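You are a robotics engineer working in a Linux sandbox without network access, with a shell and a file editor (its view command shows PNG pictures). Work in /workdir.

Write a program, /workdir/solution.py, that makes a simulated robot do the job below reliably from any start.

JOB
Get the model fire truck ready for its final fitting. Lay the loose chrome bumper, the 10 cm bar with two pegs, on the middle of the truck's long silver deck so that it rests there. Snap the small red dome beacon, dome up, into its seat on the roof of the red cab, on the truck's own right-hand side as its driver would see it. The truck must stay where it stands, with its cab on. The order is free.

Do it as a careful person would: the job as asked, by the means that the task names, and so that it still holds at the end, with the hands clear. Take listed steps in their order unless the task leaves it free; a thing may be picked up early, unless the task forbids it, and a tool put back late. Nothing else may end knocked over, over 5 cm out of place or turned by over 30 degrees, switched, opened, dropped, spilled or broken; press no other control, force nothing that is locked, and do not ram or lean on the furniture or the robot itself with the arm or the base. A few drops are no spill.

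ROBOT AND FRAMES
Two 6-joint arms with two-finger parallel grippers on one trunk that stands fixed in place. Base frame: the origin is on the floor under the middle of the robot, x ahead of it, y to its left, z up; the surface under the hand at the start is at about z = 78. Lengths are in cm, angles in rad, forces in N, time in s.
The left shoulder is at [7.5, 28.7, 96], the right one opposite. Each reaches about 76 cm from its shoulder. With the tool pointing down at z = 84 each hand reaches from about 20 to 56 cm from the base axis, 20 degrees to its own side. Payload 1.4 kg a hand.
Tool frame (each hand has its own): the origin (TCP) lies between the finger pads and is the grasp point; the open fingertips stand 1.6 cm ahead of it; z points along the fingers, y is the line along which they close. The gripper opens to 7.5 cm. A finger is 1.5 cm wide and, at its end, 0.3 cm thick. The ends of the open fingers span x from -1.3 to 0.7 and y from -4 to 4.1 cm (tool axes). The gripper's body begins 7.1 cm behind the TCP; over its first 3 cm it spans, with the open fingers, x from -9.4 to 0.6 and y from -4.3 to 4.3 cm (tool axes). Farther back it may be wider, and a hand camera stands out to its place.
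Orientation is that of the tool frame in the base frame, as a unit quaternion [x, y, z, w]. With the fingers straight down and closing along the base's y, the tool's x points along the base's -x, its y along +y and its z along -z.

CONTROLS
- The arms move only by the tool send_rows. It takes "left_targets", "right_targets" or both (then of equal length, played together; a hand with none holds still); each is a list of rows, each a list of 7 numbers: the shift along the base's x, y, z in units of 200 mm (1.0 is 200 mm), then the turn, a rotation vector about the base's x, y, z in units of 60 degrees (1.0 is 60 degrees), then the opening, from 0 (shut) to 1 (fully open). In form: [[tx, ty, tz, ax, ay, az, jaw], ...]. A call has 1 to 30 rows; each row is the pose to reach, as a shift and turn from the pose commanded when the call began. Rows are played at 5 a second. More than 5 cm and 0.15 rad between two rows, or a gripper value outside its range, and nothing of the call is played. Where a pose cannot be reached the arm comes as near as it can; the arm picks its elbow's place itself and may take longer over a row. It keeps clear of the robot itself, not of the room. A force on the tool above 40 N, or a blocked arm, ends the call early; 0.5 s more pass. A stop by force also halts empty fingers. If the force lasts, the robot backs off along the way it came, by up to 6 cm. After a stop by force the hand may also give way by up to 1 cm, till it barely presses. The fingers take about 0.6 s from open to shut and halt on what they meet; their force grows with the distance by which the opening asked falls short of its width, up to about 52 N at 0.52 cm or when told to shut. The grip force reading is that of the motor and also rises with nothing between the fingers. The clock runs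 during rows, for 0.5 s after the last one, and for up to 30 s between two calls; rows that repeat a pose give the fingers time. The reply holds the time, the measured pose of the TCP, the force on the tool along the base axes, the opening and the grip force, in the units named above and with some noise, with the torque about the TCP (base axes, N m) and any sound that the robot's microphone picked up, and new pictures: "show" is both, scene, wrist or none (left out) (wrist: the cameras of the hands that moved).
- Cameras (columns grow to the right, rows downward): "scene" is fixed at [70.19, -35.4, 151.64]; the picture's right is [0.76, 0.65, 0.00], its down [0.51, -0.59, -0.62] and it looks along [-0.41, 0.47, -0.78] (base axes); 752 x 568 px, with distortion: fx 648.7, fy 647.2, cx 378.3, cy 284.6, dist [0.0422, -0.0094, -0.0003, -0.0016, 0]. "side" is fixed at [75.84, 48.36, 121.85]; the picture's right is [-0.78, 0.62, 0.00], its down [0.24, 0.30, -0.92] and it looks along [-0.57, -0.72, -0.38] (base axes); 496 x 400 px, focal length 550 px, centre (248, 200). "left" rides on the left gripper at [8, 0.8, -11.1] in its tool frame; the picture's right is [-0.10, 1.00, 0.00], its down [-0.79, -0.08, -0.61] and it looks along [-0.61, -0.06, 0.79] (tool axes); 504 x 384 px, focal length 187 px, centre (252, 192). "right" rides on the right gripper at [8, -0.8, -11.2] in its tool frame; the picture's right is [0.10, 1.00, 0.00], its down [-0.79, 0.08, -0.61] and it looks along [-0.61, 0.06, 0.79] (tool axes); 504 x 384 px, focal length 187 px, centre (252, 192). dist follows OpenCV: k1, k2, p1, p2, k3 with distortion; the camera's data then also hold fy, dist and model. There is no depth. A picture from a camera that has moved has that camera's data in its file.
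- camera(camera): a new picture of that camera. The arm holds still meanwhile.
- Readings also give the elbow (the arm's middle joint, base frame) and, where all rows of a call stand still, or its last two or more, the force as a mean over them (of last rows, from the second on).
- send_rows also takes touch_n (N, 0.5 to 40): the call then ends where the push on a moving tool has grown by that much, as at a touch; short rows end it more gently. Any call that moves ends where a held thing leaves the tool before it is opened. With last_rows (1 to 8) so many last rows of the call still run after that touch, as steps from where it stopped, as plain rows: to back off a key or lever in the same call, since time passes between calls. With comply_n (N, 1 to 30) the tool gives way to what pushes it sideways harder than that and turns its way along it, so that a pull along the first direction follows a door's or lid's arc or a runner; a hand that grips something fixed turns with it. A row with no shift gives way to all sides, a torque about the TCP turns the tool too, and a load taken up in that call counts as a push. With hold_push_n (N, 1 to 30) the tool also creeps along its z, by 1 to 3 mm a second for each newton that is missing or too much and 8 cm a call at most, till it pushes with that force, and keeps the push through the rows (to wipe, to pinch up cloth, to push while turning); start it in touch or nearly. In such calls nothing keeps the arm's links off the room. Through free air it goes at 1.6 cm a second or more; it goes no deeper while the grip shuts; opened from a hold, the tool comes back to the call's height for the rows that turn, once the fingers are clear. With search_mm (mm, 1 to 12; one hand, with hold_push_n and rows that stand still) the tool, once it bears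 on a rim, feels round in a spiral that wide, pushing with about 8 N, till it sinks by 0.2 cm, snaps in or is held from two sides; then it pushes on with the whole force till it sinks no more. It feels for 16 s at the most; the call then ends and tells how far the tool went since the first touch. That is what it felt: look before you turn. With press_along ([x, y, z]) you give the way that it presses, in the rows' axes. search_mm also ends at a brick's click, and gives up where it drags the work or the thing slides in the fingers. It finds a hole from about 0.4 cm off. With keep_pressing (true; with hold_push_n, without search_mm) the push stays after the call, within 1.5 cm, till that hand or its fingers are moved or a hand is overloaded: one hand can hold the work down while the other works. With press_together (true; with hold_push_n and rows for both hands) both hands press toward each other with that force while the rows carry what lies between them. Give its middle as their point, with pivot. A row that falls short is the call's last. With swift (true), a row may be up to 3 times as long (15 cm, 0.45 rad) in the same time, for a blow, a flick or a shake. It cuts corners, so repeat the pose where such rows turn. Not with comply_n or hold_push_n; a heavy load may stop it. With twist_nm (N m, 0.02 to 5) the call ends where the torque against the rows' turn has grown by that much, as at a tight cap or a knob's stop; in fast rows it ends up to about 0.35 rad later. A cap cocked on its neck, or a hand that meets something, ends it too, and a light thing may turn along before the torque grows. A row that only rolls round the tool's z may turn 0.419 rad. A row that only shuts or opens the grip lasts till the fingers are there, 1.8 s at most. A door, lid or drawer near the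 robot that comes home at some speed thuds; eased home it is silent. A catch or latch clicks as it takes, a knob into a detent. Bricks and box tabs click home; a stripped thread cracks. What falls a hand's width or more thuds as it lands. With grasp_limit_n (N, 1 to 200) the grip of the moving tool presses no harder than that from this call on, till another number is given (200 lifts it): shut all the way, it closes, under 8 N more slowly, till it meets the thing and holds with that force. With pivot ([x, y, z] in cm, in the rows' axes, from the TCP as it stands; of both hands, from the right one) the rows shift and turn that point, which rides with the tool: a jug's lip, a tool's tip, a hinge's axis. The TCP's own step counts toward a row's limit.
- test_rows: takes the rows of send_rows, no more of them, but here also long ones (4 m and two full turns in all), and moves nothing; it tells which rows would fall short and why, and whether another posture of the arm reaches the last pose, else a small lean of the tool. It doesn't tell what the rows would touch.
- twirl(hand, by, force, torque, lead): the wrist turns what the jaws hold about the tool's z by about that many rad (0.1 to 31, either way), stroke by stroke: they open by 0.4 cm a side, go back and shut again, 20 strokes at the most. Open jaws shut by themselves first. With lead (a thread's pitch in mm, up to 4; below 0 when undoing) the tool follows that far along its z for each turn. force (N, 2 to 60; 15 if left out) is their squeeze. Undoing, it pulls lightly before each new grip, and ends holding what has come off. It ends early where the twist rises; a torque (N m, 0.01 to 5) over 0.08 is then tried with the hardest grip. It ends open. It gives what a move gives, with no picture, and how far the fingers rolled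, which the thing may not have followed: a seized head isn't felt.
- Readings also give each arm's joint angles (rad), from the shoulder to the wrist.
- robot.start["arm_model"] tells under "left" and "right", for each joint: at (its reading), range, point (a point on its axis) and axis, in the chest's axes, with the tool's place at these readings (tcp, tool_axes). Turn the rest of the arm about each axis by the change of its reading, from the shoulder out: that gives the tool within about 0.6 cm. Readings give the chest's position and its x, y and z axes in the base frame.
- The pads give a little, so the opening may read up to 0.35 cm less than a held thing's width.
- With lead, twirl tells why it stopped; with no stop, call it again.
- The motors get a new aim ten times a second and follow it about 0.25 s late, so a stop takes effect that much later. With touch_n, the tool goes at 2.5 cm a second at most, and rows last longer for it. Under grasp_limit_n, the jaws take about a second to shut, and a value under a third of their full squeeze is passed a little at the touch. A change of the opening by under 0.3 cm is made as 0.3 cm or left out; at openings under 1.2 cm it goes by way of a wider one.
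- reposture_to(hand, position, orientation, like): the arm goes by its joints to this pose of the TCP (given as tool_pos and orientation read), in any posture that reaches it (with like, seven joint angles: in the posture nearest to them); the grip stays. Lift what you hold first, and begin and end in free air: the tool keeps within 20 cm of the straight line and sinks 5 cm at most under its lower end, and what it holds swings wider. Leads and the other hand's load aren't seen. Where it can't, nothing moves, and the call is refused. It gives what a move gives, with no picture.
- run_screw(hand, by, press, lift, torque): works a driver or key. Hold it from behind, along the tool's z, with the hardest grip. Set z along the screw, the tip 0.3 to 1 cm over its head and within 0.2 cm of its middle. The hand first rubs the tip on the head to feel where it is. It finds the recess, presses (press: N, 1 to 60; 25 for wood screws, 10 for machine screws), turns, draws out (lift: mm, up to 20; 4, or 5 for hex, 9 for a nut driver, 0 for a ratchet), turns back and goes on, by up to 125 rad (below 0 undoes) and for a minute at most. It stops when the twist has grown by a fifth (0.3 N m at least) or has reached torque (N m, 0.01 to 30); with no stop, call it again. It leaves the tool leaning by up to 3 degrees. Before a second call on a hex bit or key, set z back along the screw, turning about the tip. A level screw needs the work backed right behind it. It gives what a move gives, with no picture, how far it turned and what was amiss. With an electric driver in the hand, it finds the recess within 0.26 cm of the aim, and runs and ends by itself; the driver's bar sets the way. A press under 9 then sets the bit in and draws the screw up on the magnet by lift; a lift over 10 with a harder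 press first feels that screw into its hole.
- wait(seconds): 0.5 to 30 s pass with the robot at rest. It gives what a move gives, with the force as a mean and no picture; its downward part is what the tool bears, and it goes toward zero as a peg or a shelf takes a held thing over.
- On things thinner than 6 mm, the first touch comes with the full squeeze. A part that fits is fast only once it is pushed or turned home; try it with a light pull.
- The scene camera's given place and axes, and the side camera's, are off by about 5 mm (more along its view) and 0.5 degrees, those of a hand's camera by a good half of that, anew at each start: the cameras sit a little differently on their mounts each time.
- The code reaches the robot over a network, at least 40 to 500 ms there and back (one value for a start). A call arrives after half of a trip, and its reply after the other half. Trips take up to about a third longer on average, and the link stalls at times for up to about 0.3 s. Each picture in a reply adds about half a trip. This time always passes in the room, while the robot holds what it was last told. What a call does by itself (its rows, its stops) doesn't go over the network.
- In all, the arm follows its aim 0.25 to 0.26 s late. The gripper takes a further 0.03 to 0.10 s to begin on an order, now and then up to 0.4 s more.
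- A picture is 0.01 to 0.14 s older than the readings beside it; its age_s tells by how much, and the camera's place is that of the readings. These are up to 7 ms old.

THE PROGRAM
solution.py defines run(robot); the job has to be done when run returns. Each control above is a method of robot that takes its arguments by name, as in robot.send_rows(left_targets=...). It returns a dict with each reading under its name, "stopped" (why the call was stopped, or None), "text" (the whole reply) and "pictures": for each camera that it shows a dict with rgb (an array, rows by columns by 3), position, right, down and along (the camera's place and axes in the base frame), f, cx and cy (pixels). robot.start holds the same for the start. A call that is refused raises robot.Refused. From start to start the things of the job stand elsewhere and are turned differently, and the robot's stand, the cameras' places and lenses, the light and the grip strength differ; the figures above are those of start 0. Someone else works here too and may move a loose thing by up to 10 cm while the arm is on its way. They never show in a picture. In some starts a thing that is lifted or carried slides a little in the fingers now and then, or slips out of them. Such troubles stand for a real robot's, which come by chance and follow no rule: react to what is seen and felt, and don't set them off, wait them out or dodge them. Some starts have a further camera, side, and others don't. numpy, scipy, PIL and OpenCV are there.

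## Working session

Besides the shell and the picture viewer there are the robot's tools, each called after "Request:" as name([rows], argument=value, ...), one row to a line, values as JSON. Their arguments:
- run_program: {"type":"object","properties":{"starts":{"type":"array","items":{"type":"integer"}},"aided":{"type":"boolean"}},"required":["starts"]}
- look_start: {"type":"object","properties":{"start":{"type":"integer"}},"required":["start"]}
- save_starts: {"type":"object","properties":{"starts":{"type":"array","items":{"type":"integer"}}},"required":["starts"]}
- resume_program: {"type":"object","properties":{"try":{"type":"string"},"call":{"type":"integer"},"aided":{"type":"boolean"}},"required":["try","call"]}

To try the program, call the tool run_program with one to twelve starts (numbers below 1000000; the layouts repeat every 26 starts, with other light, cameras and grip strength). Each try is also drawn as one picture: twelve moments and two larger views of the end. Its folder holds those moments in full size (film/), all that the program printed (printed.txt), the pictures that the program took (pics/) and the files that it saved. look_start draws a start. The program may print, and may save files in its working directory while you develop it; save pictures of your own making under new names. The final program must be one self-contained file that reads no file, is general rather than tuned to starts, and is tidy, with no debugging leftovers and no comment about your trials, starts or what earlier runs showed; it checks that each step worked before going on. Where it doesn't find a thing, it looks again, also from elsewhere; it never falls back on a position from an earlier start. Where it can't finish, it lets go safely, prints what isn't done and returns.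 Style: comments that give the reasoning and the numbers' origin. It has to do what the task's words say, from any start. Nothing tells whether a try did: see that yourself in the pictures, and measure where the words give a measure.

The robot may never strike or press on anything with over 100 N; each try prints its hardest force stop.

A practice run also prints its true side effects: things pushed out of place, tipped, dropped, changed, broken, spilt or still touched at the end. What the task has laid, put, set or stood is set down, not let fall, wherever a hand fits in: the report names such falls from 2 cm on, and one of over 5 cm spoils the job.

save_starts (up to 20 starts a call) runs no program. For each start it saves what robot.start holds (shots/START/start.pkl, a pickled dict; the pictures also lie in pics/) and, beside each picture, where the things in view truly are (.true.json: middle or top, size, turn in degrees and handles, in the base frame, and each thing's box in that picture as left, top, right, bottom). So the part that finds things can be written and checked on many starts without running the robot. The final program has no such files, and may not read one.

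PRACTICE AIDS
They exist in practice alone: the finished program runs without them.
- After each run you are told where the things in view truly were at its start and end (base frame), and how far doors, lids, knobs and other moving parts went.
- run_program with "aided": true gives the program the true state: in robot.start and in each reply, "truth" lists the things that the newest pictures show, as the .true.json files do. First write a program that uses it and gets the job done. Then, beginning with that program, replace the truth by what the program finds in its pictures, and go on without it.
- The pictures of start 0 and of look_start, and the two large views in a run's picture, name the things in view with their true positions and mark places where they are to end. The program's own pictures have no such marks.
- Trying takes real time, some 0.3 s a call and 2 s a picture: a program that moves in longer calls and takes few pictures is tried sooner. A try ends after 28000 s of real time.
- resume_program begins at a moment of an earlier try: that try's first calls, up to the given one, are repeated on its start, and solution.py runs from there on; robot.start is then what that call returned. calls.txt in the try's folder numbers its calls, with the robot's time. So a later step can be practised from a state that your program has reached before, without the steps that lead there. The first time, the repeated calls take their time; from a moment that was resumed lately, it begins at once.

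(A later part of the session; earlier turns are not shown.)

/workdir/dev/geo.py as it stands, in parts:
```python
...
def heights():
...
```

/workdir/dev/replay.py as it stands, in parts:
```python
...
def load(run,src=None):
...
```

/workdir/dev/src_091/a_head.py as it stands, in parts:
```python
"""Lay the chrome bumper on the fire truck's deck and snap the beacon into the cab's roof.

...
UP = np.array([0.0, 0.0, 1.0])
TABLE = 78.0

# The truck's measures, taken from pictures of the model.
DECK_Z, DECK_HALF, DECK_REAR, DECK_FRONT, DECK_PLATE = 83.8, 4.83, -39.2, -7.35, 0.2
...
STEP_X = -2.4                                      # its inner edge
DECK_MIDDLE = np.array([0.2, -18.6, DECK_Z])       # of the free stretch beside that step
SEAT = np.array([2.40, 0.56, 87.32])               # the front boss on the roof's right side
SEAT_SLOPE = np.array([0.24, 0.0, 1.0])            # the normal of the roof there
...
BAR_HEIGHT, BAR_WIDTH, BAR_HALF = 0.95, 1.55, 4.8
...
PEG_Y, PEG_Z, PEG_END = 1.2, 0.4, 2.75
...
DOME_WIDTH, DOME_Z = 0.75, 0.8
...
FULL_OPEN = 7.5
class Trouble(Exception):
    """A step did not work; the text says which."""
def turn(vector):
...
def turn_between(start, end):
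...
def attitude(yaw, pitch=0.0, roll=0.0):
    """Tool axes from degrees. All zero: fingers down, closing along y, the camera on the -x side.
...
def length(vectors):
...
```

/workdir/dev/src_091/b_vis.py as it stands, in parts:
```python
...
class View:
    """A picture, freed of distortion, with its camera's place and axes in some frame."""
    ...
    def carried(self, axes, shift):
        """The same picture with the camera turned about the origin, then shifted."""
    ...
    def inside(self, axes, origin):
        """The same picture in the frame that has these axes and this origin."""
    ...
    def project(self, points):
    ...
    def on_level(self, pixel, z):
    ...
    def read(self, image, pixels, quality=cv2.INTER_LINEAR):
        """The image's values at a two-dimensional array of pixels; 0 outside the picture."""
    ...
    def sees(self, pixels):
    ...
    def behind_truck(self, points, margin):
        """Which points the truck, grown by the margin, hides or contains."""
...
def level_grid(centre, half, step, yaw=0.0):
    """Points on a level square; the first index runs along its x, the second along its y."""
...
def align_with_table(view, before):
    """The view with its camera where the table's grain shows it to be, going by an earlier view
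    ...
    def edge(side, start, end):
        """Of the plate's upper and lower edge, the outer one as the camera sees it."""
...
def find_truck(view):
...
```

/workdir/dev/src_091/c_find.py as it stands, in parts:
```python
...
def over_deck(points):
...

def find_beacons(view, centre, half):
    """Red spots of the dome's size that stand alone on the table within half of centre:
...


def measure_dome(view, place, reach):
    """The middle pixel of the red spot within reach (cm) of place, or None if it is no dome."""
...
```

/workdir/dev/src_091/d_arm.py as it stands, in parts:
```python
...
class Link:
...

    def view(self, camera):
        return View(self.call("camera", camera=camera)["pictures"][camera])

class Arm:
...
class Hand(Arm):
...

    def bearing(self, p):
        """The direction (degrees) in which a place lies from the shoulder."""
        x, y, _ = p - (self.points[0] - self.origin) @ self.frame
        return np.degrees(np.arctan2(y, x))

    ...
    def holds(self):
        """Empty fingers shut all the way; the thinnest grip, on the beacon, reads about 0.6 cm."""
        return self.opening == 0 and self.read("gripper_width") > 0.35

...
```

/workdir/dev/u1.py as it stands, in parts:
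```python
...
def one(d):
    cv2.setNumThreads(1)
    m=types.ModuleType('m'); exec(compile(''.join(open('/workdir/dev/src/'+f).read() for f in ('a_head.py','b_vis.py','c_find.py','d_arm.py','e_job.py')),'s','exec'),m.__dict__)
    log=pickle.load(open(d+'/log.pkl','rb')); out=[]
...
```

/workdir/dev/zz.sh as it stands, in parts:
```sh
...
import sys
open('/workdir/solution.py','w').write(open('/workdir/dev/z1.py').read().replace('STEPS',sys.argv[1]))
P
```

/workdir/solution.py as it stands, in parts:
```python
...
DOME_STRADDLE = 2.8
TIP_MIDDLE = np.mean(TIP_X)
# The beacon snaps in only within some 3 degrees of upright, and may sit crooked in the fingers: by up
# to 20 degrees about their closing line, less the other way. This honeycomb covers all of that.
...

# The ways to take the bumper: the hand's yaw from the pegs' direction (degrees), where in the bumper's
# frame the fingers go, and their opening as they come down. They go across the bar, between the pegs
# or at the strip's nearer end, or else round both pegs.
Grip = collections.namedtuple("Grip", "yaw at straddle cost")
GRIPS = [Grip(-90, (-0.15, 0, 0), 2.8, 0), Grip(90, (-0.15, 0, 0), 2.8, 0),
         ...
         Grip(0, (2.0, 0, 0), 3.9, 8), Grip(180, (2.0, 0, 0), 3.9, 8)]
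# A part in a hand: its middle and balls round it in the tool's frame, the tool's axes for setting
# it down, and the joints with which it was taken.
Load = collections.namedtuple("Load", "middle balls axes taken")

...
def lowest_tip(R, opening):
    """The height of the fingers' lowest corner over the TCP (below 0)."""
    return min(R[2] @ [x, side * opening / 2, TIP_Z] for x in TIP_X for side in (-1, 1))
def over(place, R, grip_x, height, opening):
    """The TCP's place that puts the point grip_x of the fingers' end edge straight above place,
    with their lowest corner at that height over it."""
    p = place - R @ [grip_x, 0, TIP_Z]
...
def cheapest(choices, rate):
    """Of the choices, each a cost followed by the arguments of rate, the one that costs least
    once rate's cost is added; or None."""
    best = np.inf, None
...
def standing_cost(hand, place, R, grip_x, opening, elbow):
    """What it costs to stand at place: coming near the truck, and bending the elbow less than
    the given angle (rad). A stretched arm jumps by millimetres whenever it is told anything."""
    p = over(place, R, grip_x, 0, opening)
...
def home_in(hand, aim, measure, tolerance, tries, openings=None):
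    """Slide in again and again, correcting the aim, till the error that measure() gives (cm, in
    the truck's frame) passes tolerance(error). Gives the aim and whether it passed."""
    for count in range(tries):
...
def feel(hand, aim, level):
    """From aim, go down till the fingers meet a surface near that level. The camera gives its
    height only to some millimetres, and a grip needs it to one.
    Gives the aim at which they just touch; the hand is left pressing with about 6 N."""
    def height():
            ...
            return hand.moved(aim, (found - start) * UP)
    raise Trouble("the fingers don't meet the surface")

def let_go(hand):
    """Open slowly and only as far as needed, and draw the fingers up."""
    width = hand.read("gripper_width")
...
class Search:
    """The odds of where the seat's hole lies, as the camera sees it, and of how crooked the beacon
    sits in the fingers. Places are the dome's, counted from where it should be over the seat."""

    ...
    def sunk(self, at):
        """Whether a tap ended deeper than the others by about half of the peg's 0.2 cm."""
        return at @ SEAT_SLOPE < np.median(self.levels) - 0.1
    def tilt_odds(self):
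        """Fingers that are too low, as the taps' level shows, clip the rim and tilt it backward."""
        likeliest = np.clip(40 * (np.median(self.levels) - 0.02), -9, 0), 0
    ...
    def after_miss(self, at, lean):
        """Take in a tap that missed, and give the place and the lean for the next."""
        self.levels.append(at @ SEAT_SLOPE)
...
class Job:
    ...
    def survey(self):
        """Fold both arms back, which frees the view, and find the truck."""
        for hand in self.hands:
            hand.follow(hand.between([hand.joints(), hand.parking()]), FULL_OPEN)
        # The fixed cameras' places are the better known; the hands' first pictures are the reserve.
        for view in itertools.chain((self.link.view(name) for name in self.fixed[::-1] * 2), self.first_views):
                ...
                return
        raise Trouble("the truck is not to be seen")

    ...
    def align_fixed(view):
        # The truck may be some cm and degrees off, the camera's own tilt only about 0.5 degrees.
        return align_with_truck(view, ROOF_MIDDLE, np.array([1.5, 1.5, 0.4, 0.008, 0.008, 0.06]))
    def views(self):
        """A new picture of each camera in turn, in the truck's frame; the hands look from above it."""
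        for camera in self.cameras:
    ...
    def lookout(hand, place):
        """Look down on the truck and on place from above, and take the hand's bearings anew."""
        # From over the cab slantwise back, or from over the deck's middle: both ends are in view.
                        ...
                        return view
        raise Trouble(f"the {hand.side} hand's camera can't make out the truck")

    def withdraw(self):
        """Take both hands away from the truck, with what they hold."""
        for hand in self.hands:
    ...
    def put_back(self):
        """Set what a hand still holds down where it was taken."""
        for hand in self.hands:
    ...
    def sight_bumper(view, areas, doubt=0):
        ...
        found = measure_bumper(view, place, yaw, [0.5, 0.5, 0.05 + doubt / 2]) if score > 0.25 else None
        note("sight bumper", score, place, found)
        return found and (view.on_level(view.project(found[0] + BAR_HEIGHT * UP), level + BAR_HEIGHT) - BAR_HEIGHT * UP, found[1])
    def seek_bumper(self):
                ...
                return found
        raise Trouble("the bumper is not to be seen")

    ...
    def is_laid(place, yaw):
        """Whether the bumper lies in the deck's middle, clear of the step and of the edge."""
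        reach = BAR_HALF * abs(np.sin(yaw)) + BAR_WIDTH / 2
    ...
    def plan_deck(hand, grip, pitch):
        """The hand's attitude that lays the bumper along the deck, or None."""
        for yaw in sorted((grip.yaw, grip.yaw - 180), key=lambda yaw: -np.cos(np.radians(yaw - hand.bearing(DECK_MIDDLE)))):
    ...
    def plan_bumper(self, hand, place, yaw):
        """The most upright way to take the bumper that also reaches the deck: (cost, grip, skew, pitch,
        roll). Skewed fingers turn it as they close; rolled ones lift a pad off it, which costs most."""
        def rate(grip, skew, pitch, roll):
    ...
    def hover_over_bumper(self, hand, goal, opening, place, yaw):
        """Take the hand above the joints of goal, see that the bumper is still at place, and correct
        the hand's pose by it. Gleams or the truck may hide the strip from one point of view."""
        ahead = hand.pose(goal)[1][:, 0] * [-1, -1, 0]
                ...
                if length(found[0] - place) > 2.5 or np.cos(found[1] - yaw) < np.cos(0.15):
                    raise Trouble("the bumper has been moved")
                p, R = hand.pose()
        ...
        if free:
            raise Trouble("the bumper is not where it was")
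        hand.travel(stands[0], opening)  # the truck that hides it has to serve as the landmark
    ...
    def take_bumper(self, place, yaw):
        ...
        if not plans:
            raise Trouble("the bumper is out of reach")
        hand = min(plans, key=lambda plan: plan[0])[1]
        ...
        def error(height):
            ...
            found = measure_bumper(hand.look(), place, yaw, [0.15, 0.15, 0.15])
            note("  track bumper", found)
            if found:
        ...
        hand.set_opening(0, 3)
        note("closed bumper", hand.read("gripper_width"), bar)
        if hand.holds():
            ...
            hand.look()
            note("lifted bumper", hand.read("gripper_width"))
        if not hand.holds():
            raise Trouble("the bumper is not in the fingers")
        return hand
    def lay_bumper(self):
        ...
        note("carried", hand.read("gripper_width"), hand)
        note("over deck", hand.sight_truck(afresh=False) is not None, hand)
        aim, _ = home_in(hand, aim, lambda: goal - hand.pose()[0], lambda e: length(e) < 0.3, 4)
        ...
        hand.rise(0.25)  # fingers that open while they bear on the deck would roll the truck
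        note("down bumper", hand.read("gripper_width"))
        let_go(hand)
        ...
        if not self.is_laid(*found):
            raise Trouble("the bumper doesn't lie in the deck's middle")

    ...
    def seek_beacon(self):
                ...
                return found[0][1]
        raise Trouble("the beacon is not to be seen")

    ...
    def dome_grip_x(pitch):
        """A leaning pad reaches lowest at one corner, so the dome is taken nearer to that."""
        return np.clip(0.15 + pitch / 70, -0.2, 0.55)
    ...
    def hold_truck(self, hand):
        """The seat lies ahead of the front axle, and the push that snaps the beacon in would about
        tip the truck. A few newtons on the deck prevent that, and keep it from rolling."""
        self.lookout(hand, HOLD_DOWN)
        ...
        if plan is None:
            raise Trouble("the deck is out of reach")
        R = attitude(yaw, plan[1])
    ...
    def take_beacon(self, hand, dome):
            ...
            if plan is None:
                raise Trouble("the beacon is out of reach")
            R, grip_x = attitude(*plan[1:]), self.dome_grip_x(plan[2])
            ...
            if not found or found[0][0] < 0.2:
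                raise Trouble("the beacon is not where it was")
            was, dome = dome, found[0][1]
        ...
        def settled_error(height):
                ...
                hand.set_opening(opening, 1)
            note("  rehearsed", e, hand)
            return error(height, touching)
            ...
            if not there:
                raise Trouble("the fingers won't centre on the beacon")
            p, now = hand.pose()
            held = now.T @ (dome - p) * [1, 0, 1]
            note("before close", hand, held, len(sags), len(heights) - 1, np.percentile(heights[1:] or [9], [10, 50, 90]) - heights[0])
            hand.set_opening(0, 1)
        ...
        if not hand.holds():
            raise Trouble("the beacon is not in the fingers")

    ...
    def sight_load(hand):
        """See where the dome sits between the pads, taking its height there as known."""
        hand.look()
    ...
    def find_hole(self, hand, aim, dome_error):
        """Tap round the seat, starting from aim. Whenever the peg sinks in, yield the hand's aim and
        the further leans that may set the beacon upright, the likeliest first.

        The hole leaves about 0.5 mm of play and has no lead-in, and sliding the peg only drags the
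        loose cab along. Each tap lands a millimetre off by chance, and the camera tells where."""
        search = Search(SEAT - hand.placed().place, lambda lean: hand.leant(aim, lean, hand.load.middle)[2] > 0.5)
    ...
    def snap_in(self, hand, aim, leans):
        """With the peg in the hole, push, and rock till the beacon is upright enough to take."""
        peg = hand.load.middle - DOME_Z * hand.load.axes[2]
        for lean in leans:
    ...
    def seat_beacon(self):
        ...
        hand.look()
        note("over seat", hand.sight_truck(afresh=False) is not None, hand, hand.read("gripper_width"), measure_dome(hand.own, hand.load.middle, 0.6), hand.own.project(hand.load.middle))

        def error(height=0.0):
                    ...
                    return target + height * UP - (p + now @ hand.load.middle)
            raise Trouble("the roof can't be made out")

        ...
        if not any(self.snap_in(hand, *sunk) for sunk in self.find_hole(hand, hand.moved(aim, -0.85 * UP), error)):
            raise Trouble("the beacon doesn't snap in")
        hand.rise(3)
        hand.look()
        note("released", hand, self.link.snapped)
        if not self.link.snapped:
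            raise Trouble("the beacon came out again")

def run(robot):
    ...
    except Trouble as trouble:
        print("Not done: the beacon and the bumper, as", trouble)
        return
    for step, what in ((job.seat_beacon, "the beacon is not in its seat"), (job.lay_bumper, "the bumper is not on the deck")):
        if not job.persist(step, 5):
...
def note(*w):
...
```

View /workdir/runs/091_start160/film.png

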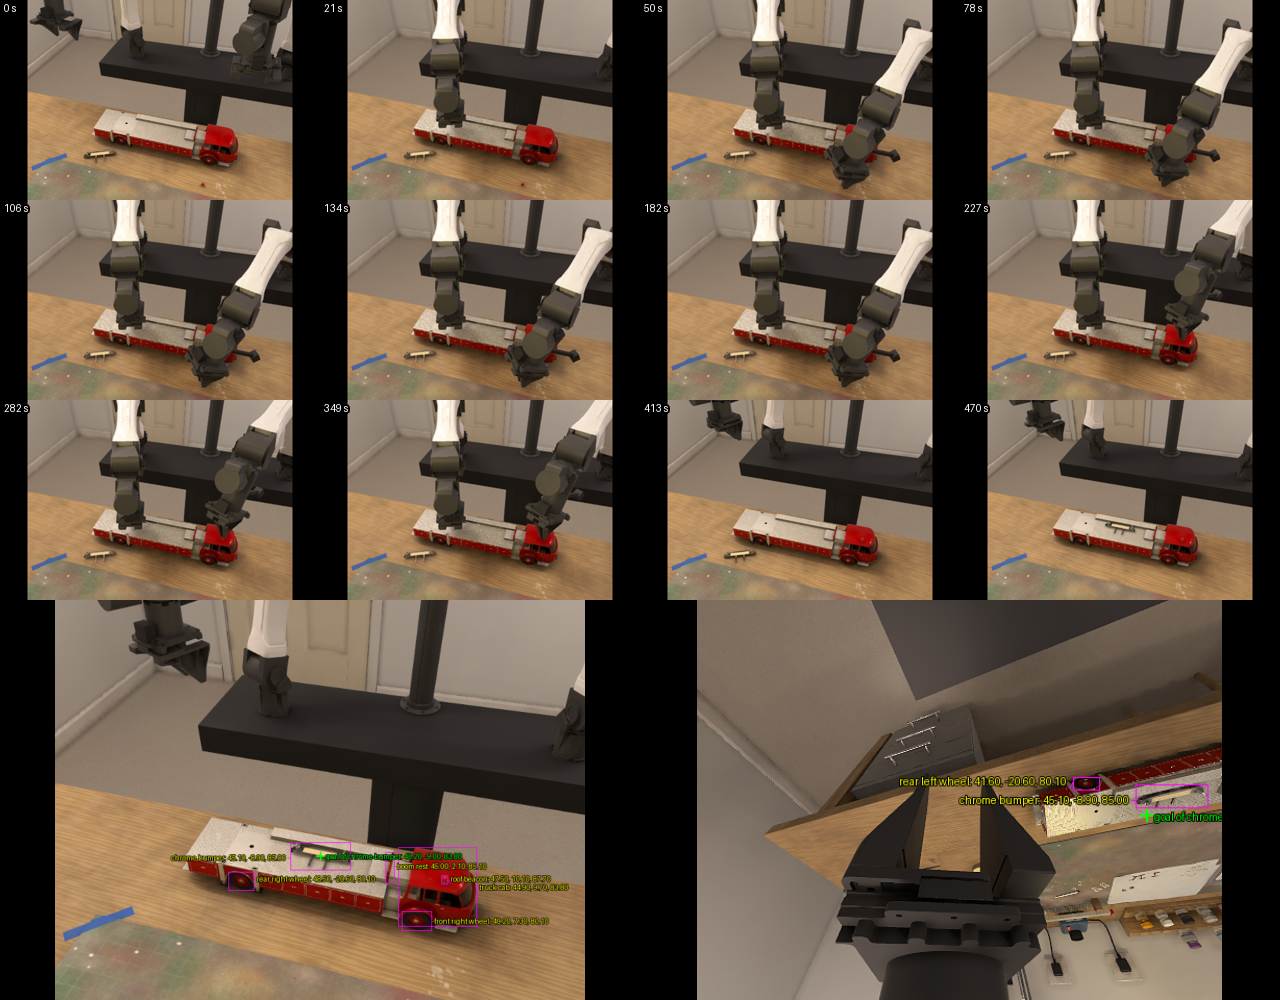

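```bash
cd /workdir/dev; cat > src/e_job.py <<'E'
# ---------------------------------------------------------------- ways of handling

ROOF_MIDDLE = np.array([0.0, 0.0, 87.0])
TABLE_AREA = np.array([8.0, -15.0, TABLE]), 34  # middle and radius of all that the hands can reach
DECK_AREA = DECK_MIDDLE, 21
HOLD_DOWN = np.array([0.5, -27.0, DECK_Z])  # just ahead of the rear axle, so that all wheels bear
MOVED_BY = 12        # somebody may shift a loose part by 10 cm
HOVER = 4.5          # from here a hand has its last wide look, 2 cm over the bumper's lamps
BAR_HOVER = 6.5      # from here the fingers hide none of the bumper
TOUCH_GAP = 0.16     # the fingertips' outline stays this far above what they rest on
GIVE = 0.06          # pressed on it, they read about this much lower than they are
DOME_GRIP_Z = 0.7    # the fingers' ends over the table: under 0.6 they clip the rim, over 0.85 the round top
DOME_STRADDLE = 2.8  # a centimetre of room on each side of the beacon
TIP_MIDDLE = np.mean(TIP_X)
# The beacon snaps in only within some 3 degrees of upright, and may sit crooked in the fingers: by up
# to 20 degrees about their closing line, less the other way. This honeycomb covers all of that.
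TILTS = 5 * np.array([(ahead + aside % 2 / 2, 0.87 * aside) for aside in range(-2, 3) for ahead in range(-4, 5)])

# The ways to take the bumper: the hand's yaw from the pegs' direction (degrees), where in the bumper's
# frame the fingers go, and their opening as they come down. They go across the bar, between the pegs
# or at the strip's nearer end, or else round both pegs. Costs count like degrees of lean.
Grip = collections.namedtuple("Grip", "yaw at straddle cost")
GRIPS = [Grip(-90, (-0.15, 0, 0), 2.8, 0), Grip(90, (-0.15, 0, 0), 2.8, 0),
         Grip(-90, (-0.1, 2.4, 0), 2.8, 10), Grip(90, (-0.1, -2.4, 0), 2.8, 10),
         Grip(0, (2.0, 0, 0), 3.9, 8), Grip(180, (2.0, 0, 0), 3.9, 8)]
# A part in a hand: its middle and balls round it in the tool's frame, the tool's axes for setting
# it down, and the joints with which it was taken.
Load = collections.namedtuple("Load", "middle balls axes taken")


def lowest_tip(R, opening):
    """The height of the fingers' lowest corner over the TCP (below 0)."""
    return min(R[2] @ [x, side * opening / 2, TIP_Z] for x in TIP_X for side in (-1, 1))


def over(place, R, grip_x, height, opening):
    """The TCP's place that puts the point grip_x of the fingers' end edge straight above place,
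    with their lowest corner at that height over it."""
    p = place - R @ [grip_x, 0, TIP_Z]
    return np.r_[p[:2], place[2] + height - lowest_tip(R, opening)]


def cheapest(choices, rate):
    """Of the choices, each a cost followed by the arguments of rate, the one that costs least
    once rate's cost is added; or None."""
    best = np.inf, None
    for cost, *choice in sorted(choices):
        if cost < best[0]:
            best = min(best, (cost + rate(*choice), *choice), key=lambda rated: rated[0])
    return best if best[0] < np.inf else None


def standing_cost(hand, place, R, grip_x, opening, elbow):
    """What it costs to stand at place: coming near the truck, and bending the elbow less than
    the given angle (rad). A stretched arm jumps by millimetres whenever it is told anything."""
    p = over(place, R, grip_x, 0, opening)
    gap = min(hand.clearance(p + z * UP, R, opening, table=False) for z in (0, 2, HOVER))
    q = hand.solve(p, R, 0.06) if gap > 0.3 else None
    return np.inf if q is None else 30 * max(0, 1.6 - gap) + 100 * max(0, elbow - q[2])


def within(aside, up=np.inf):
    """A test whether an error is that small (cm)."""
    return lambda error: length(error[:2]) < aside and abs(error[2]) < up


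def home_in(hand, aim, measure, good, tries, openings=None):
    """Slide in again and again, correcting the aim, till the error that measure() gives (cm, in
    the truck's frame) passes good(error). Gives the aim and whether it passed."""
    for count in range(tries):
        hand.slide_in(aim, openings=openings)
        error = measure()
        note("  home_in", error)
        if good(error):
            return aim, True
        # Later errors are mostly chance, which should not be followed in full.
        share = 0.85 if count < 1 or length(error) > 0.6 else 0.5 if count < 4 else 0.3
        aim = hand.moved(aim, share * error)
    return aim, False


def feel(hand, aim, level):
    """From aim, go down till the fingers meet a surface near that level. The camera gives its
    height only to some millimetres, and a grip needs it to one.
    Gives the aim at which they just touch; the hand is left pressing with about 6 N."""
    def height():
        p, R = hand.pose()
        return p[2] + lowest_tip(R, hand.opening) + GIVE - TOUCH_GAP - level

    start = height()
    for below in (0.9, 1.4, 1.9):
        hand.slide_in(hand.moved(aim, -(start + below) * UP), max(1, start + below))
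        found = height()
        note("touch", hand, below, found)
        if found + below > 0.7:  # held up by more than friction could
            hand.offset = hand.offset - found * UP
            return hand.moved(aim, (found - start) * UP)
    raise Trouble("the fingers don't meet the surface")


def let_go(hand):
    """Open slowly and only as far as needed, and draw the fingers up."""
    width = hand.read("gripper_width")
    hand.send([hand.aim] * 5, np.linspace(width, min(width + 1.4, FULL_OPEN), 5))
    hand.load = None
    hand.rise(4)


class Pinch:
    """Brings a hand's pads round the standing beacon. It topples at a touch and can be held only
    by a band some 3 mm high, so the hand is placed to half a millimetre before it shuts."""

    def __init__(self, hand, dome, grip_x):
        self.hand, self.dome, self.grip_x = hand, dome, grip_x
        self.touching = None  # a picture taken with the fingers on the table
        self.heights = []     # the hand's offset in height, by each picture since
        self.sags = []        # how far under its aim the hand stood each time

    def error(self, height):
        """From the fingers to their place round the dome, with their ends at that height."""
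        hand = self.hand
        view = hand.look()
        if self.touching and (fitted := align_with_table(view, self.touching)):
            self.heights.append(hand.offset[2] + fitted.place[2] - view.place[2])
            hand.offset[2] = np.median(self.heights)
        hand.sight_fingers(afresh=False)
        view = hand.placed()
        pixel = measure_dome(view, self.dome, 1.0)
        if pixel is None:
            raise Trouble("the beacon is not where it was")
        self.dome = view.on_level(pixel, TABLE + DOME_Z)
        p, R = hand.pose()
        return over(self.dome - DOME_Z * UP, R, self.grip_x, height, DOME_WIDTH) - p

    def approach(self):
        """Come down from above and feel for the table on both sides of the beacon. Gives the aim."""
        hand, lift = self.hand, (DOME_GRIP_Z - TOUCH_GAP) * UP
        aim = hand.moved(hand.joints(), self.error(2.0))
        aim, _ = home_in(hand, aim, lambda: self.error(2.0), within(0.25, 0.4), 6)
        aim = hand.moved(feel(hand, aim, TABLE), lift)
        aim, _ = home_in(hand, aim, lambda: self.error(DOME_GRIP_Z), lambda error: length(error) < 0.25, 6)
        # The give varies by a millimetre, so heights are counted from a picture taken at a second touch.
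        aim = hand.moved(feel(hand, aim, TABLE), lift)
        self.touching, self.heights = hand.look().carried(np.eye(3), GIVE * UP), [hand.offset[2]]
        return aim

    def centred(self, error):
        """Whether both pads would meet the dome together. A hand that has come to rest lower than
        usual doesn't count, as it springs back up when it shuts."""
        steady = len(self.sags) > 4 and self.sags[-1] < np.median(self.sags) + 0.03
        return steady and abs(error @ self.hand.pose()[1][:, 1]) < 0.04 and within(0.1, 0.06)(error)

    def settled_error(self, height):
        """The first few orders to the fingers can jolt the arm by a millimetre; later ones don't.
        So a hand that stands well moves them in the air, and is measured again."""
        self.sags.append(self.hand.lag()[2])
        error = self.error(height)
        if not self.centred(error):
            return error
        for opening in (2.0, 1.6, 2.0, 1.6):
            self.hand.set_opening(opening, 1)
        note("  rehearsed", error, self.hand)
        return self.error(height)

    def close(self, aim):
        """Centre the fingers and shut them. Gives the aim and the dome's place in the tool's frame."""
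        hand = self.hand
        for height in DOME_GRIP_Z - np.array([0, 0.05, 0.1]):
            if hand.opening == 0:
                hand.set_opening(1.6, 1)
            aim, there = home_in(hand, aim, lambda: self.settled_error(height), self.centred, 90, (2.6, 1.6))
            if not there:
                raise Trouble("the fingers won't centre on the beacon")
            p, R = hand.pose()
            held = R.T @ (self.dome - p) * [1, 0, 1]
            note("before close", hand, held, len(self.sags), np.percentile(self.heights[1:] or [9], [10, 50, 90]) - self.heights[0])
            hand.set_opening(0, 1)
            hand.look()  #dev
            note("closed", hand, hand.read("gripper_width"), hand.pose()[0] - p)
            # The dome's wall reads 0.6. Less is its round top, by which it would squirt out.
            if not hand.holds() or hand.read("gripper_width") > 0.55:
                break
        return aim, held


class Search:
    """The odds of where the seat's hole lies, as the camera sees it, and of how crooked the beacon
    sits in the fingers. Places are the dome's, counted from where it should be over the seat."""

    def __init__(self, sight, reachable):
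        self.along = sight * [1, 1, 0] / length(sight[:2])
        self.across = np.cross(UP, self.along)
        leans = -np.radians(TILTS) @ [self.across, self.along]  # each sets one tilt upright
        possible = [not lean.any() or reachable(lean) for lean in leans]
        self.tilts, self.leans = TILTS[possible], leans[possible]
        self.grid = level_grid(np.zeros(3), 0.72, 0.03)
        self.untried = np.ones((len(self.leans), *self.grid.shape[:2]))
        self.levels = [0.0]  # how high over the roof each tap seemed to end

    def sunk(self, at):
        """Whether a tap ended deeper than the others by about half of the peg's 0.2 cm."""
        return at @ SEAT_SLOPE < np.median(self.levels) - 0.1

    def tilt_odds(self):
        """Fingers that are too low, as the taps' level shows, clip the rim and tilt it backward."""
        likeliest = np.clip(40 * (np.median(self.levels) - 0.02), -9, 0), 0
        return 1 / (1 + length((self.tilts - likeliest) / (6, 2.5)) ** 2)

    def rockings(self, lean):
        """The changes of lean to try with the peg in the hole, which it enters up to 12 degrees off."""
        off = length(self.leans - lean)
        odds = self.tilt_odds() * np.exp(-0.5 * (off / 0.12) ** 2) * np.where(off == 0, 9, 1)
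        return [self.leans[k] - lean for k in np.argsort(-odds) if off[k] < np.radians(12)]

    def after_miss(self, at, lean):
        """Take in a tap that missed, and give the place and the lean for the next."""
        self.levels.append(at @ SEAT_SLOPE)
        tilts = (lean - self.leans)[:, None, None]
        pegs = at - DOME_Z * np.cross(tilts, UP)
        # A miss halves the odds within the hole's play of 0.5 mm and 4 degrees.
        near = np.hypot(length(tilts) / 0.07, length((self.grid - pegs)[..., :2]) / 0.045)
        self.untried *= 1 - 0.5 * np.exp(-0.5 * near ** 2)
        # The camera is least sure along its view, which drops 1 in 1.6; the taps' level shows that error.
        beyond = np.clip(-1.6 * np.median(self.levels), -0.6, 0.6)
        off = self.grid - beyond * self.along
        far = np.hypot(off @ self.along / (0.1 + 0.2 * abs(beyond)), off @ self.across / 0.07)
        odds = self.untried * (np.exp(-0.5 * far ** 2) + 0.03 * np.exp(-0.5 * (far / 2.5) ** 2))
        odds = np.array([cv2.GaussianBlur(places, (0, 0), 1.7) for places in odds])  # a tap's own scatter
        # A new lean spoils the next tap's aim, so it has to be worth that.
        odds *= self.tilt_odds()[:, None, None] * np.where(length(tilts) == 0, 1.5, 1)
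        k, *cell = np.unravel_index(odds.argmax(), odds.shape)
        return self.grid[tuple(cell)], self.leans[k]


# ---------------------------------------------------------------- the job

class Job:
    def __init__(self, robot):
        self.link = Link(robot)
        self.hands = [Hand(self.link, side) for side in ("left", "right")]
        self.front, self.rear = self.hands  # by the truck's ends; settled once it is found
        self.fixed = [name for name in ("scene", "side") if name in robot.start["pictures"]]
        self.cameras = collections.deque(self.fixed + self.hands)
        self.first_views = [View(robot.start["pictures"][hand.side]) for hand in self.hands]
        self.tried = []  # each grip on the bumper so far: the hand, its yaw and the bumper's place

    # -------- finding the way about

    def survey(self):
        """Fold both arms back, which frees the view, and find the truck."""
        for hand in self.hands:
            hand.follow(hand.between([hand.joints(), hand.parking()]), FULL_OPEN)
        # The fixed cameras' places are the better known; the hands' first pictures are the reserve.
        for view in itertools.chain((self.link.view(name) for name in self.fixed[::-1] * 2), self.first_views):
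            _, origin, yaw = find_truck(view)
            fitted = self.align_fixed(view.inside(turn(UP * yaw), origin))
            if fitted is not None:
                axes = view.axes @ fitted.axes.T
                frame = turn(UP * np.arctan2(axes[1, 0], axes[0, 0]))
                roof = view.on_level(fitted.project(ROOF_MIDDLE), ROOF_MIDDLE[2])
                for hand in self.hands:
                    hand.frame, hand.origin = frame, roof - ROOF_MIDDLE
                self.rear, self.front = sorted(self.hands, key=lambda hand: hand.shoulder()[1])
                note("truck", hand.origin, np.degrees(np.arctan2(axes[1, 0], axes[0, 0])))
                return
        raise Trouble("the truck is not to be seen")

    @staticmethod
    def align_fixed(view):
        """The truck may be some cm and degrees off, the camera's own tilt only about 0.5 degrees."""
        return align_with_truck(view, ROOF_MIDDLE, np.array([1.5, 1.5, 0.4, 0.008, 0.008, 0.06]))

    def views(self):
        """A new picture of each camera in turn, in the truck's frame; the hands look from above it."""
        for camera in self.cameras:
            if camera in self.hands:
                view = self.lookout(camera, SEAT if camera is self.front else DECK_MIDDLE)
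                camera.travel(camera.parking())
            else:
                view = self.link.view(camera).inside(self.front.frame, self.front.origin)
                view = self.align_fixed(view) or view
            yield view

    def lookout(self, hand, place):
        """Look down on the truck and on place from above, and take the hand's bearings anew."""
        # From over the cab slantwise back, or from over the deck's middle: both ends are in view.
        y, yaw = (0, -40) if place[1] > -8 or hand is self.front else (-22, 0)
        for x, z in ((3, 94), (0, 96), (-4, 94)):
            choices = (hand.solve(np.array([x, y, z]), attitude(yaw, pitch), 0.12) for pitch in range(5, 41, 5))
            q = next((q for q in choices if q is not None and q[2] > 0.7), None)
            if q is not None:
                hand.travel(q, FULL_OPEN)
                hand.mount = np.eye(3), np.zeros(3)
                hand.look()
                if hand.sight_fingers(afresh=True) and (view := hand.sight_truck(afresh=True)):
                    note("lookout", hand)
                    return view
                note("lookout FAILED", hand)
        raise Trouble(f"the {hand.side} hand's camera can't make out the truck")

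    def withdraw(self):
        """Take both hands away from the truck, with what they hold."""
        for hand in self.hands:
            if hand.opening == 0 and (not hand.holds() or hand.load is None):
                let_go(hand)
            if np.abs(hand.joints() - hand.parking()).max() > 0.2:
                hand.rise(3)
                hand.travel(hand.parking())

    def put_back(self):
        """Set what a hand still holds down where it was taken."""
        for hand in self.hands:
            if hand.holds():
                above = hand.moved(hand.load.taken, 1.5 * UP)
                hand.travel(hand.moved(above, 2 * UP))
                hand.slide_in(above)
                hand.slide_in(hand.load.taken)
                let_go(hand)

    def persist(self, step, tries):
        """Try a step, each time from clear hands, till it works; gives whether it did."""
        for _ in range(tries):
            try:
                self.withdraw()
                step()
                return True
            except Trouble as trouble:
                print("Setback:", trouble)
                self.cameras.rotate(-1)  # the first one may have misled
                note("TROUBLE", step.__name__, str(trouble), self.front, _truth("chrome bumper"))
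        return False

    # -------- the beacon

    @staticmethod
    def sight_beacon(view, area, least):
        """The dome's place, or None. It is redder than the wood by 0.3 or more from close by, and
        by about half of that where it covers only a few pixels."""
        score, place = find_beacon(view, *area)
        note("sight beacon", score, place)
        return place if score > least else None

    def seek_beacon(self):
        for view in self.views():
            if (dome := self.sight_beacon(view, TABLE_AREA, 0.13)) is not None:
                return dome
        raise Trouble("the beacon is not to be seen")

    @staticmethod
    def dome_grip_x(pitch):
        """A leaning pad reaches lowest at one corner, so the dome is taken nearer to that."""
        return np.clip(0.15 + pitch / 70, -0.2, 0.55)

    @staticmethod
    def plan_seat(hand, pitch):
        """The hand's attitude over the seat, or None. Best is the view from the front left, which
        has the roof and the deck beside the fingers."""
        for yaw in sorted(range(-120, 121, 10), key=lambda yaw: abs(yaw + 29)):
            R = attitude(yaw, pitch)
            q = hand.solve(over(SEAT, R, 0.2, 0, 1), R, 0.1)
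            if q is not None and q[2] > 0.8:
                return R
        return None

    def plan_beacon(self, hand, dome):
        """The most upright way to take the beacon that also reaches the seat: the hand's attitude at
        the beacon and at the seat, and its pitch. The pads must stand plumb, since the dome lines
        up with them, and the less the hand turns afterwards the better."""
        def rate(yaw, pitch):
            R = attitude(yaw, pitch)
            return standing_cost(hand, dome - DOME_Z * UP, R, self.dome_grip_x(pitch), DOME_STRADDLE, 1.1)

        at_seat = {pitch: R for pitch in range(-15, 46, 3) if (R := self.plan_seat(hand, pitch)) is not None}
        plan = cheapest([(abs(pitch - 6) + 3 * max(0, pitch - 30) + abs(yaw + 30) / 8, yaw, pitch)
                         for pitch in at_seat for yaw in range(-180, 180, 5)], rate)
        note("plan", hand.side, plan, dome)
        if plan is None:
            raise Trouble("the beacon is out of reach")
        _, yaw, pitch = plan
        return attitude(yaw, pitch), at_seat[pitch], pitch

    def hold_truck(self, hand):
        """The seat lies ahead of the front axle, and the push that snaps the beacon in would about
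        tip the truck. A few newtons on the deck prevent that, and keep it from rolling."""
        self.lookout(hand, HOLD_DOWN)
        yaw = hand.bearing(HOLD_DOWN)
        plan = cheapest([(pitch, pitch) for pitch in range(0, 31, 5)], lambda pitch: standing_cost(
            hand, HOLD_DOWN + 2 * UP, attitude(yaw, pitch), TIP_MIDDLE, 1.5, 1.1))
        if plan is None:
            raise Trouble("the deck is out of reach")
        R = attitude(yaw, plan[1])
        aim = hand.reach(over(HOLD_DOWN, R, TIP_MIDDLE, 1.5, 1.5), R)
        hand.travel(hand.moved(aim, 1.5 * UP), 1.5)
        hand.slide_in(aim)
        feel(hand, aim, DECK_Z)

    def take_beacon(self, hand, dome):
        seen = self.sight_beacon(self.lookout(hand, dome), (dome, MOVED_BY), 0.13)
        dome = dome if seen is None else seen
        for _ in range(4):  # till it is found where it was expected
            R, at_seat, pitch = self.plan_beacon(hand, dome)
            goal = hand.reach(over(dome - DOME_Z * UP, R, self.dome_grip_x(pitch), 0, DOME_STRADDLE), R)
            hand.travel(hand.moved(goal, HOVER * UP), DOME_STRADDLE)
            expected, dome = dome, self.sight_beacon(hand.look(), (dome, MOVED_BY), 0.2)
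            note("hover", hand)
            if dome is None:
                raise Trouble("the beacon is not where it was")
            if length(dome - expected) < 1.5:
                break
        pinch = Pinch(hand, dome, self.dome_grip_x(pitch))
        aim, held = pinch.close(pinch.approach())
        if hand.holds():
            hand.load = Load(held, [], at_seat, aim)
            hand.rise(3)
            self.sight_load(hand)
            note("lifted", hand, hand.read("gripper_width"), hand.load.middle)
        if not hand.holds():
            raise Trouble("the beacon is not in the fingers")

    @staticmethod
    def sight_load(hand):
        """See where the dome sits between the pads, taking its height there as known."""
        hand.look()
        view, middle, up = hand.own, hand.load.middle, hand.load.axes[2]
        pixel = measure_dome(view, middle, 0.6)
        if pixel is not None:
            ray = view.ray(pixel)
            hand.load = hand.load._replace(middle=view.place + ray * ((middle - view.place) @ up) / (ray @ up))

    @staticmethod
    def seat_error(hand, height=0.0):
        """From the held beacon to the place where its peg is at that height over the seat."""
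        for _ in range(3):
            hand.look()
            if not hand.holds():
                raise Trouble("the beacon is not in the fingers")
            if hand.sight_truck(afresh=False):
                p, R = hand.pose()
                return SEAT + (DOME_Z + height) * UP - (p + R @ hand.load.middle)
        raise Trouble("the roof can't be made out")

    def find_hole(self, hand, aim):
        """Tap round the seat, starting from aim. Whenever the peg sinks in, yield the hand's aim and
        the further leans that may set the beacon upright, the likeliest first.

        The hole leaves about 0.5 mm of play and has no lead-in, and sliding the peg only drags the
        loose cab along. Each tap lands a millimetre off by chance, and the camera tells where."""
        search = Search(SEAT - hand.placed().place, lambda lean: hand.leant(aim, lean, hand.load.middle)[2] > 0.5)
        wanted, lean = np.zeros(3), np.zeros(3)
        for _ in range(300):
            leaning = hand.leant(aim, lean, hand.load.middle)
            hand.slide_in(leaning, 1.5)
            hand.press(leaning, TAP_FORCE)
            at, level = -self.seat_error(hand), hand.reading()[0][2]
            note("tap", _, at, at @ SEAT_SLOPE, np.degrees(lean[:2]).round(), hand, hand.read("gripper_width"))
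            if self.link.snapped or search.sunk(at):
                yield leaning, search.rockings(lean)
            # Straight up before anything else: the peg may have caught in the hole's mouth.
            hand.press(leaning, 0)
            for height in (1.3, 1.6, 1.9, 2.2):
                hand.send(hand.between([hand.aim, hand.moved(leaning, height * UP)]))
                if hand.reading()[0][2] > level + 0.5:
                    break
            # This is a light pull, too. If the beacon went home unheard, the loose cab comes along.
            gain = -self.seat_error(hand)[2] - at[2]
            note("  pull", height, hand.reading()[0][2] - level, gain)
            if gain < 0.2:
                self.link.snapped = True
                hand.press(leaning, SNAP_FORCE)
                yield leaning, [np.zeros(3)]
            miss = (wanted - at) * [1, 1, 0]
            likeliest, lean = search.after_miss(at, lean)
            # A small miss is mostly chance.
            aim = hand.moved(aim, likeliest - wanted + miss * (0.7 if length(miss) > 0.25 else 0.4))
            wanted = likeliest

    def snap_in(self, hand, aim, leans):
        """With the peg in the hole, push, and rock till the beacon is upright enough to take.
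        Gives whether it is home, with the fingers open round it."""
        peg = hand.load.middle - DOME_Z * hand.load.axes[2]
        for lean in leans:
            leaning = hand.leant(aim, lean, peg)
            if not self.link.snapped:
                hand.press(leaning, SNAP_FORCE)
                self.link.listen()
                note("rock", np.degrees(lean[:2]).round(), hand, self.link.snapped)
            if self.link.snapped:
                # A strained grip can lever it out again unless the push lasts till the fingers are off.
                hand.set_opening(2.0)
                self.link.listen()
                note("opened", hand, self.link.snapped)
                if self.link.snapped:
                    hand.load = None
                    hand.press(leaning, 0)
                    return True
                hand.set_opening(0)
        return False

    def seat_beacon(self):
        if self.link.snapped:
            return
        hand = self.front
        dome = None if hand.holds() else self.seek_beacon()
        self.hold_truck(self.rear)
        if dome is not None:
            self.take_beacon(hand, dome)
        R = hand.load.axes
        goal = SEAT + DOME_Z * UP - R @ hand.load.middle
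        hand.travel(hand.moved(hand.reach(goal, R), 2.5 * UP))
        hand.look()
        hand.sight_truck(afresh=False)
        note("over seat", hand, hand.read("gripper_width"))
        aim, _ = home_in(hand, hand.reach(goal + 0.6 * UP, R), lambda: self.seat_error(hand, 0.6),
                         within(0.15, 0.15), 8)
        # Down by that height and by the peg's length.
        if not any(self.snap_in(hand, *sunk) for sunk in self.find_hole(hand, hand.moved(aim, -0.85 * UP))):
            raise Trouble("the beacon doesn't snap in")
        hand.rise(3)
        hand.look()  #dev
        note("released", hand, self.link.snapped)
        if not self.link.snapped:
            raise Trouble("the beacon came out again")

    # -------- the bumper

    @staticmethod
    def sight_bumper(view, areas, doubt=0):
        """The bumper's place and yaw, or None; each area is a place on a surface and a radius. The
        camera's height may be off by doubt (cm), which at a grazing angle changes the strip's size."""
        score, place, yaw, level = max(
            ((*find_bumper(view, near, radius, near[2] + z), near[2])
             for near, radius in areas for z in {-doubt, 0, doubt, 2 * doubt}), key=lambda found: found[0])
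        # Grain and gleams score about 0.2, the strip 0.3 to 0.9; the fit of its edges then decides.
        found = measure_bumper(view, place, yaw, [0.5, 0.5, 0.05 + doubt / 2]) if score > 0.25 else None
        note("sight bumper", score, place, found)
        if found is None:
            return None
        top = BAR_HEIGHT * UP
        return view.on_level(view.project(found[0] + top), level + BAR_HEIGHT) - top, found[1]

    def seek_bumper(self):
        for view in self.views():
            if found := self.sight_bumper(view, [DECK_AREA, TABLE_AREA]):
                return found
        raise Trouble("the bumper is not to be seen")

    @staticmethod
    def is_laid(place, yaw):
        """Whether the bumper lies in the deck's middle, clear of the step and of the edge."""
        reach = BAR_HALF * abs(np.sin(yaw)) + BAR_WIDTH / 2
        return length(place - DECK_MIDDLE) < 2.8 and STEP_X - 0.3 < place[0] - reach and place[0] + reach < DECK_HALF

    @staticmethod
    def plan_deck(hand, grip, pitch):
        """The hand's attitude that lays the bumper along the deck, or None."""
        bearing = hand.bearing(DECK_MIDDLE)
        for yaw in sorted((grip.yaw, grip.yaw - 180), key=lambda yaw: -np.cos(np.radians(yaw - bearing))):
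            if standing_cost(hand, DECK_MIDDLE + 0.8 * UP, attitude(yaw, pitch), TIP_MIDDLE, 1.5, 0) < np.inf:
                return attitude(yaw, pitch)
        return None

    def plan_bumper(self, hand, place, yaw):
        """The most upright way to take the bumper that also reaches the deck: (cost, grip, skew, pitch,
        roll) or None. Skewed fingers turn it as they close; rolled ones lift a pad off it, which costs most."""
        def rate(grip, skew, pitch, roll):
            R = attitude(np.degrees(yaw) + grip.yaw + skew, pitch, roll)
            at = place + turn(UP * yaw) @ grip.at + 0.8 * UP * over_deck(place)  # touching the deck is allowed
            cost = standing_cost(hand, at, R, TIP_MIDDLE, grip.straddle, 0.8)
            return cost if cost == np.inf or self.plan_deck(hand, grip, pitch) is not None else np.inf

        # What has failed with the bumper at this place is likely to fail again.
        failed = [grip_yaw for by, grip_yaw, at in self.tried if by is hand and length(at - place) < 1]
        return cheapest([(grip.cost + 20 * failed.count(grip.yaw) + 1.5 * abs(skew) + abs(pitch) + 2.5 * abs(roll),
                          grip, skew, pitch, roll)
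                         for grip in GRIPS for skew in (-10, 0, 10) for pitch in range(-20, 41, 4)
                         for roll in (range(-12, 13, 4) if grip.yaw % 180 else [0])], rate)

    def hover_over_bumper(self, hand, goal, opening, place, yaw):
        """Take the hand above the joints of goal, see that the bumper is still at place, and correct
        the hand's pose by it. Gleams or the truck may hide the strip from one point of view."""
        ahead = hand.pose(goal)[1][:, 0] * [-1, -1, 0]
        stands = [hand.moved(goal, (BAR_HOVER + up) * UP + by * ahead) for up in (0, 4) for by in (0, 4, 8)]
        strip = place + np.array([(x, y, BAR_HEIGHT) for x in (-1, 1) for y in (-3, 3)]) @ turn(UP * yaw).T
        free = [q for q in stands if not hand.own.carried(*hand.pose(q)[::-1]).behind_truck(strip, 0).any()]
        for q in free[:3]:
            hand.travel(q, opening)
            if found := self.sight_bumper(hand.look(), [(place, MOVED_BY)], 0.5):
                if length(found[0] - place) > 2.5 or np.cos(found[1] - yaw) < np.cos(0.15):  # more than a hand errs
                    raise Trouble("the bumper has been moved")
                p, R = hand.pose()
                hand.correct(p + place - found[0], turn(UP * (yaw - found[1])) @ R)
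                return
        if free:
            raise Trouble("the bumper is not where it was")
        hand.travel(stands[0], opening)  # the truck that hides it has to serve as the landmark
        hand.look()
        hand.sight_truck(afresh=False)

    @staticmethod
    def straddle_bumper(hand, grip, R, place, yaw):
        """Come down with the fingers on both sides of the grip's point. Gives the aim and the place
        where the bumper was last seen."""
        def goal(R, height):
            return over(place + turn(UP * yaw) @ grip.at, R, TIP_MIDDLE, height, grip.straddle)

        def error(height):
            nonlocal place
            # Low down, the camera grazes the strip or the fingers hide it; the last place then holds.
            if found := measure_bumper(hand.look(), place, yaw, [0.15, 0.15, 0.15]):
                place = np.r_[found[0][:2], place[2]]
            note("  track bumper", found)
            p, now = hand.pose()
            return goal(now, height) - p

        aim = hand.leant(hand.joints(), UP * turn_between(hand.pose()[1], R)[2], np.zeros(3))
        aim = hand.moved(aim, goal(R, 1.9) - hand.pose()[0])  # about a centimetre over the bar
        aim, _ = home_in(hand, aim, lambda: error(1.9), within(0.2, 0.4), 8)
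        # The fingers stay lightly on the surface, which keeps them at the low bar's height.
        aim = hand.moved(feel(hand, aim, place[2]), -0.3 * UP)
        aim, _ = home_in(hand, aim, lambda: error(0), within(0.3), 6, level=True)
        return aim, place

    def take_bumper(self, place, yaw):
        """Gives the hand that holds it."""
        plans = [(plan[0] + 5 * (hand is self.front), hand)  # the other one is nearer to the deck
                 for hand in self.hands if (plan := self.plan_bumper(hand, place, yaw))]
        if not plans:
            raise Trouble("the bumper is out of reach")
        hand = min(plans, key=lambda plan: plan[0])[1]
        place, yaw = self.sight_bumper(self.lookout(hand, place), [(place, MOVED_BY)]) or (place, yaw)
        plan = self.plan_bumper(hand, place, yaw)
        note("plan", hand.side, plan)
        if plan is None:
            raise Trouble("the bumper is out of reach")
        _, grip, skew, pitch, roll = plan
        self.tried.append((hand, grip.yaw, place))
        R, at_deck = attitude(np.degrees(yaw) + grip.yaw + skew, pitch, roll), self.plan_deck(hand, grip, pitch)
        goal = hand.reach(over(place + turn(UP * yaw) @ grip.at, R, TIP_MIDDLE, 0, grip.straddle), R)
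        self.hover_over_bumper(hand, goal, grip.straddle, place, yaw)
        aim, place = self.straddle_bumper(hand, grip, R, place, yaw)
        # Closing lines it up with the pads and centres it between them.
        p, R = hand.pose()
        bar, axes = R.T @ (place - p) * [1, 0, 1], attitude(grip.yaw, pitch).T
        hand.set_opening(0, 3)
        note("closed bumper", hand.read("gripper_width"), bar)
        if hand.holds():
            balls = [(*(bar + axes @ (x, y, 1)), 1) for x, y in ((0, -4), (0, 0), (0, 4), (1.8, -1), (1.8, 1))]
            # The whole of it, pegs included, is to lie in the deck's middle.
            hand.load = Load(bar + axes[:, 0] * (PEG_END - BAR_WIDTH / 2) / 2, balls, at_deck, aim)
            hand.rise(1)
            hand.draw_out()
            hand.look()  #dev
            note("lifted bumper", hand.read("gripper_width"))
        if not hand.holds():
            raise Trouble("the bumper is not in the fingers")
        return hand

    def lay_bumper(self):
        hand = next((hand for hand in self.hands if hand.holds()), None)
        if hand is None:
            found = self.seek_bumper()
            if self.is_laid(*found):
                return
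            hand = self.take_bumper(*found)
        R = hand.load.axes
        goal = DECK_MIDDLE + [0.3, 0, 1.2] - R @ hand.load.middle  # above it, a little away from the step
        aim = hand.reach(goal, R)
        hand.travel(hand.moved(aim, 1.5 * UP))
        hand.look()
        hand.sight_truck(afresh=False)
        note("over deck", hand.read("gripper_width"), hand)
        aim, _ = home_in(hand, aim, lambda: goal - hand.pose()[0], lambda error: length(error) < 0.3, 4)
        # The fingertips stood on the table with it, so they meet the deck together.
        hand.press(feel(hand, aim, DECK_Z), 0)
        hand.rise(0.25)  # fingers that open while they bear on the deck would roll the truck
        note("down bumper", hand.read("gripper_width"))
        let_go(hand)
        self.withdraw()
        found = self.seek_bumper()
        note("final", found)
        if not self.is_laid(*found):
            raise Trouble("the bumper doesn't lie in the deck's middle")


def run(robot):
    job = Job(robot)
    try:
        job.survey()
    except Trouble as trouble:
        print("Not done: the beacon and the bumper, as", trouble)
        return
    # The beacon comes first, since seating it needs a hand on the deck.
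    for step, undone in ((job.seat_beacon, "the beacon is not in its seat"),
                         (job.lay_bumper, "the bumper is not in the deck's middle")):
        if not job.persist(step, 6):
            print("Not done:", undone)
            job.persist(job.put_back, 2)
    job.persist(job.withdraw, 2)
E
python3 - <<'E'
p='src/e_job.py'; s=open(p).read()
s=s.replace("aim, _ = home_in(hand, aim, lambda: error(0), within(0.3), 6, level=True)","aim, _ = home_in(hand, aim, lambda: error(0) * [1, 1, 0], within(0.3), 6)")
s=s.replace('''TIP_MIDDLE = np.mean(TIP_X)
''','''TAP_FORCE = 4        # N: enough to sink the peg through the joints' friction
SNAP_FORCE = 9       # N: more than the seat's catch takes
TIP_MIDDLE = np.mean(TIP_X)
''')
open(p,'w').write(s)

p='src/c_find.py'; s=open(p).read()
old=s[s.index("def find_beacons"):s.index("def measure_dome")]
new='''def find_beacon(view, centre, radius):
    """Search the table round centre for a red spot of the dome's size that stands alone.
    Gives how much redder it is than all that lies round it, and the dome's place."""
    step = 0.1
    grid = level_grid(np.r_[centre[:2], TABLE + DOME_Z], radius + 1.5, step)
    pixels = view.project(grid)
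    spot = cv2.GaussianBlur(view.read(view.redness, pixels), (0, 0), DOME_WIDTH / 4.2 / step)
    ring = cv2.circle(np.zeros((27, 27), np.uint8), (13, 13), 13, 1)  # 1.3 cm round the middle
    score = spot - cv2.dilate(spot, ring)
    score[~view.sees(pixels) | (length((grid - centre)[..., :2]) > radius)] = 0
    peaks = (score > 0.06) & (score == cv2.dilate(score, np.ones((15, 15))))
    peaks[peaks] = ~view.behind_truck(grid[peaks], 0.6)
    return max(zip(score[peaks], grid[peaks]), key=lambda found: found[0], default=(0, None))


'''
s=s.replace(old,new)
open(p,'w').write(s)

p='src/d_arm.py'; s=open(p).read()
s=s.replace('''    def view(self, camera):
''','''    def listen(self):
        """A part may snap or pop a moment after the hand has stopped."""
        self.call("wait", seconds=0.5)

    def view(self, camera):
''')
s=s.replace('''    def bearing(self, p):
        """The direction (degrees) in which a place lies from the shoulder."""
        x, y, _ = p - (self.points[0] - self.origin) @ self.frame
''','''    def shoulder(self):
        return (self.points[0] - self.origin) @ self.frame

    def bearing(self, p):
        """The direction (degrees) in which a place lies from the shoulder."""
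        x, y, _ = p - self.shoulder()
''')
open(p,'w').write(s)
E
cat > fin.py <<'E'
# final build: strip dev lines
import re
s=''.join(open('/workdir/dev/src/'+f).read() for f in ('a_head.py','b_vis.py','c_find.py','d_arm.py','e_job.py'))
s='\n'.join(l for l in s.split('\n') if not re.match(r'\s*note\(',l) and '#dev' not in l)
s=re.sub(r'\n\n+(# -{60,})',r'\n\n\n\1',s)
open('/workdir/solution.py','w').write(s.rstrip('\n')+'\n')
E
python3 fin.py; cd ..; awk 'length>120{print FNR": "length}' solution.py; python3 -m pyflakes solution.py 2>&1 | head; python3 -m py_compile solution.py; wc solution.py; grep -n "snap" /workdir/runs/091_start160/calls.txt | head -3; head -5 /workdir/runs/091_start160/calls.txt | cut -c1-200
```

```text
219: 125
321: 131
380: 122
402: 126
613: 121
659: 121
721: 124
762: 130
python3.13: No module named pyflakes
 1453  9982 75462 solution.py
1 4.0 s send_rows
2 6.5 s send_rows
3 6.9 s camera
4 9.8 s camera
5 15.8 s send_rows
```

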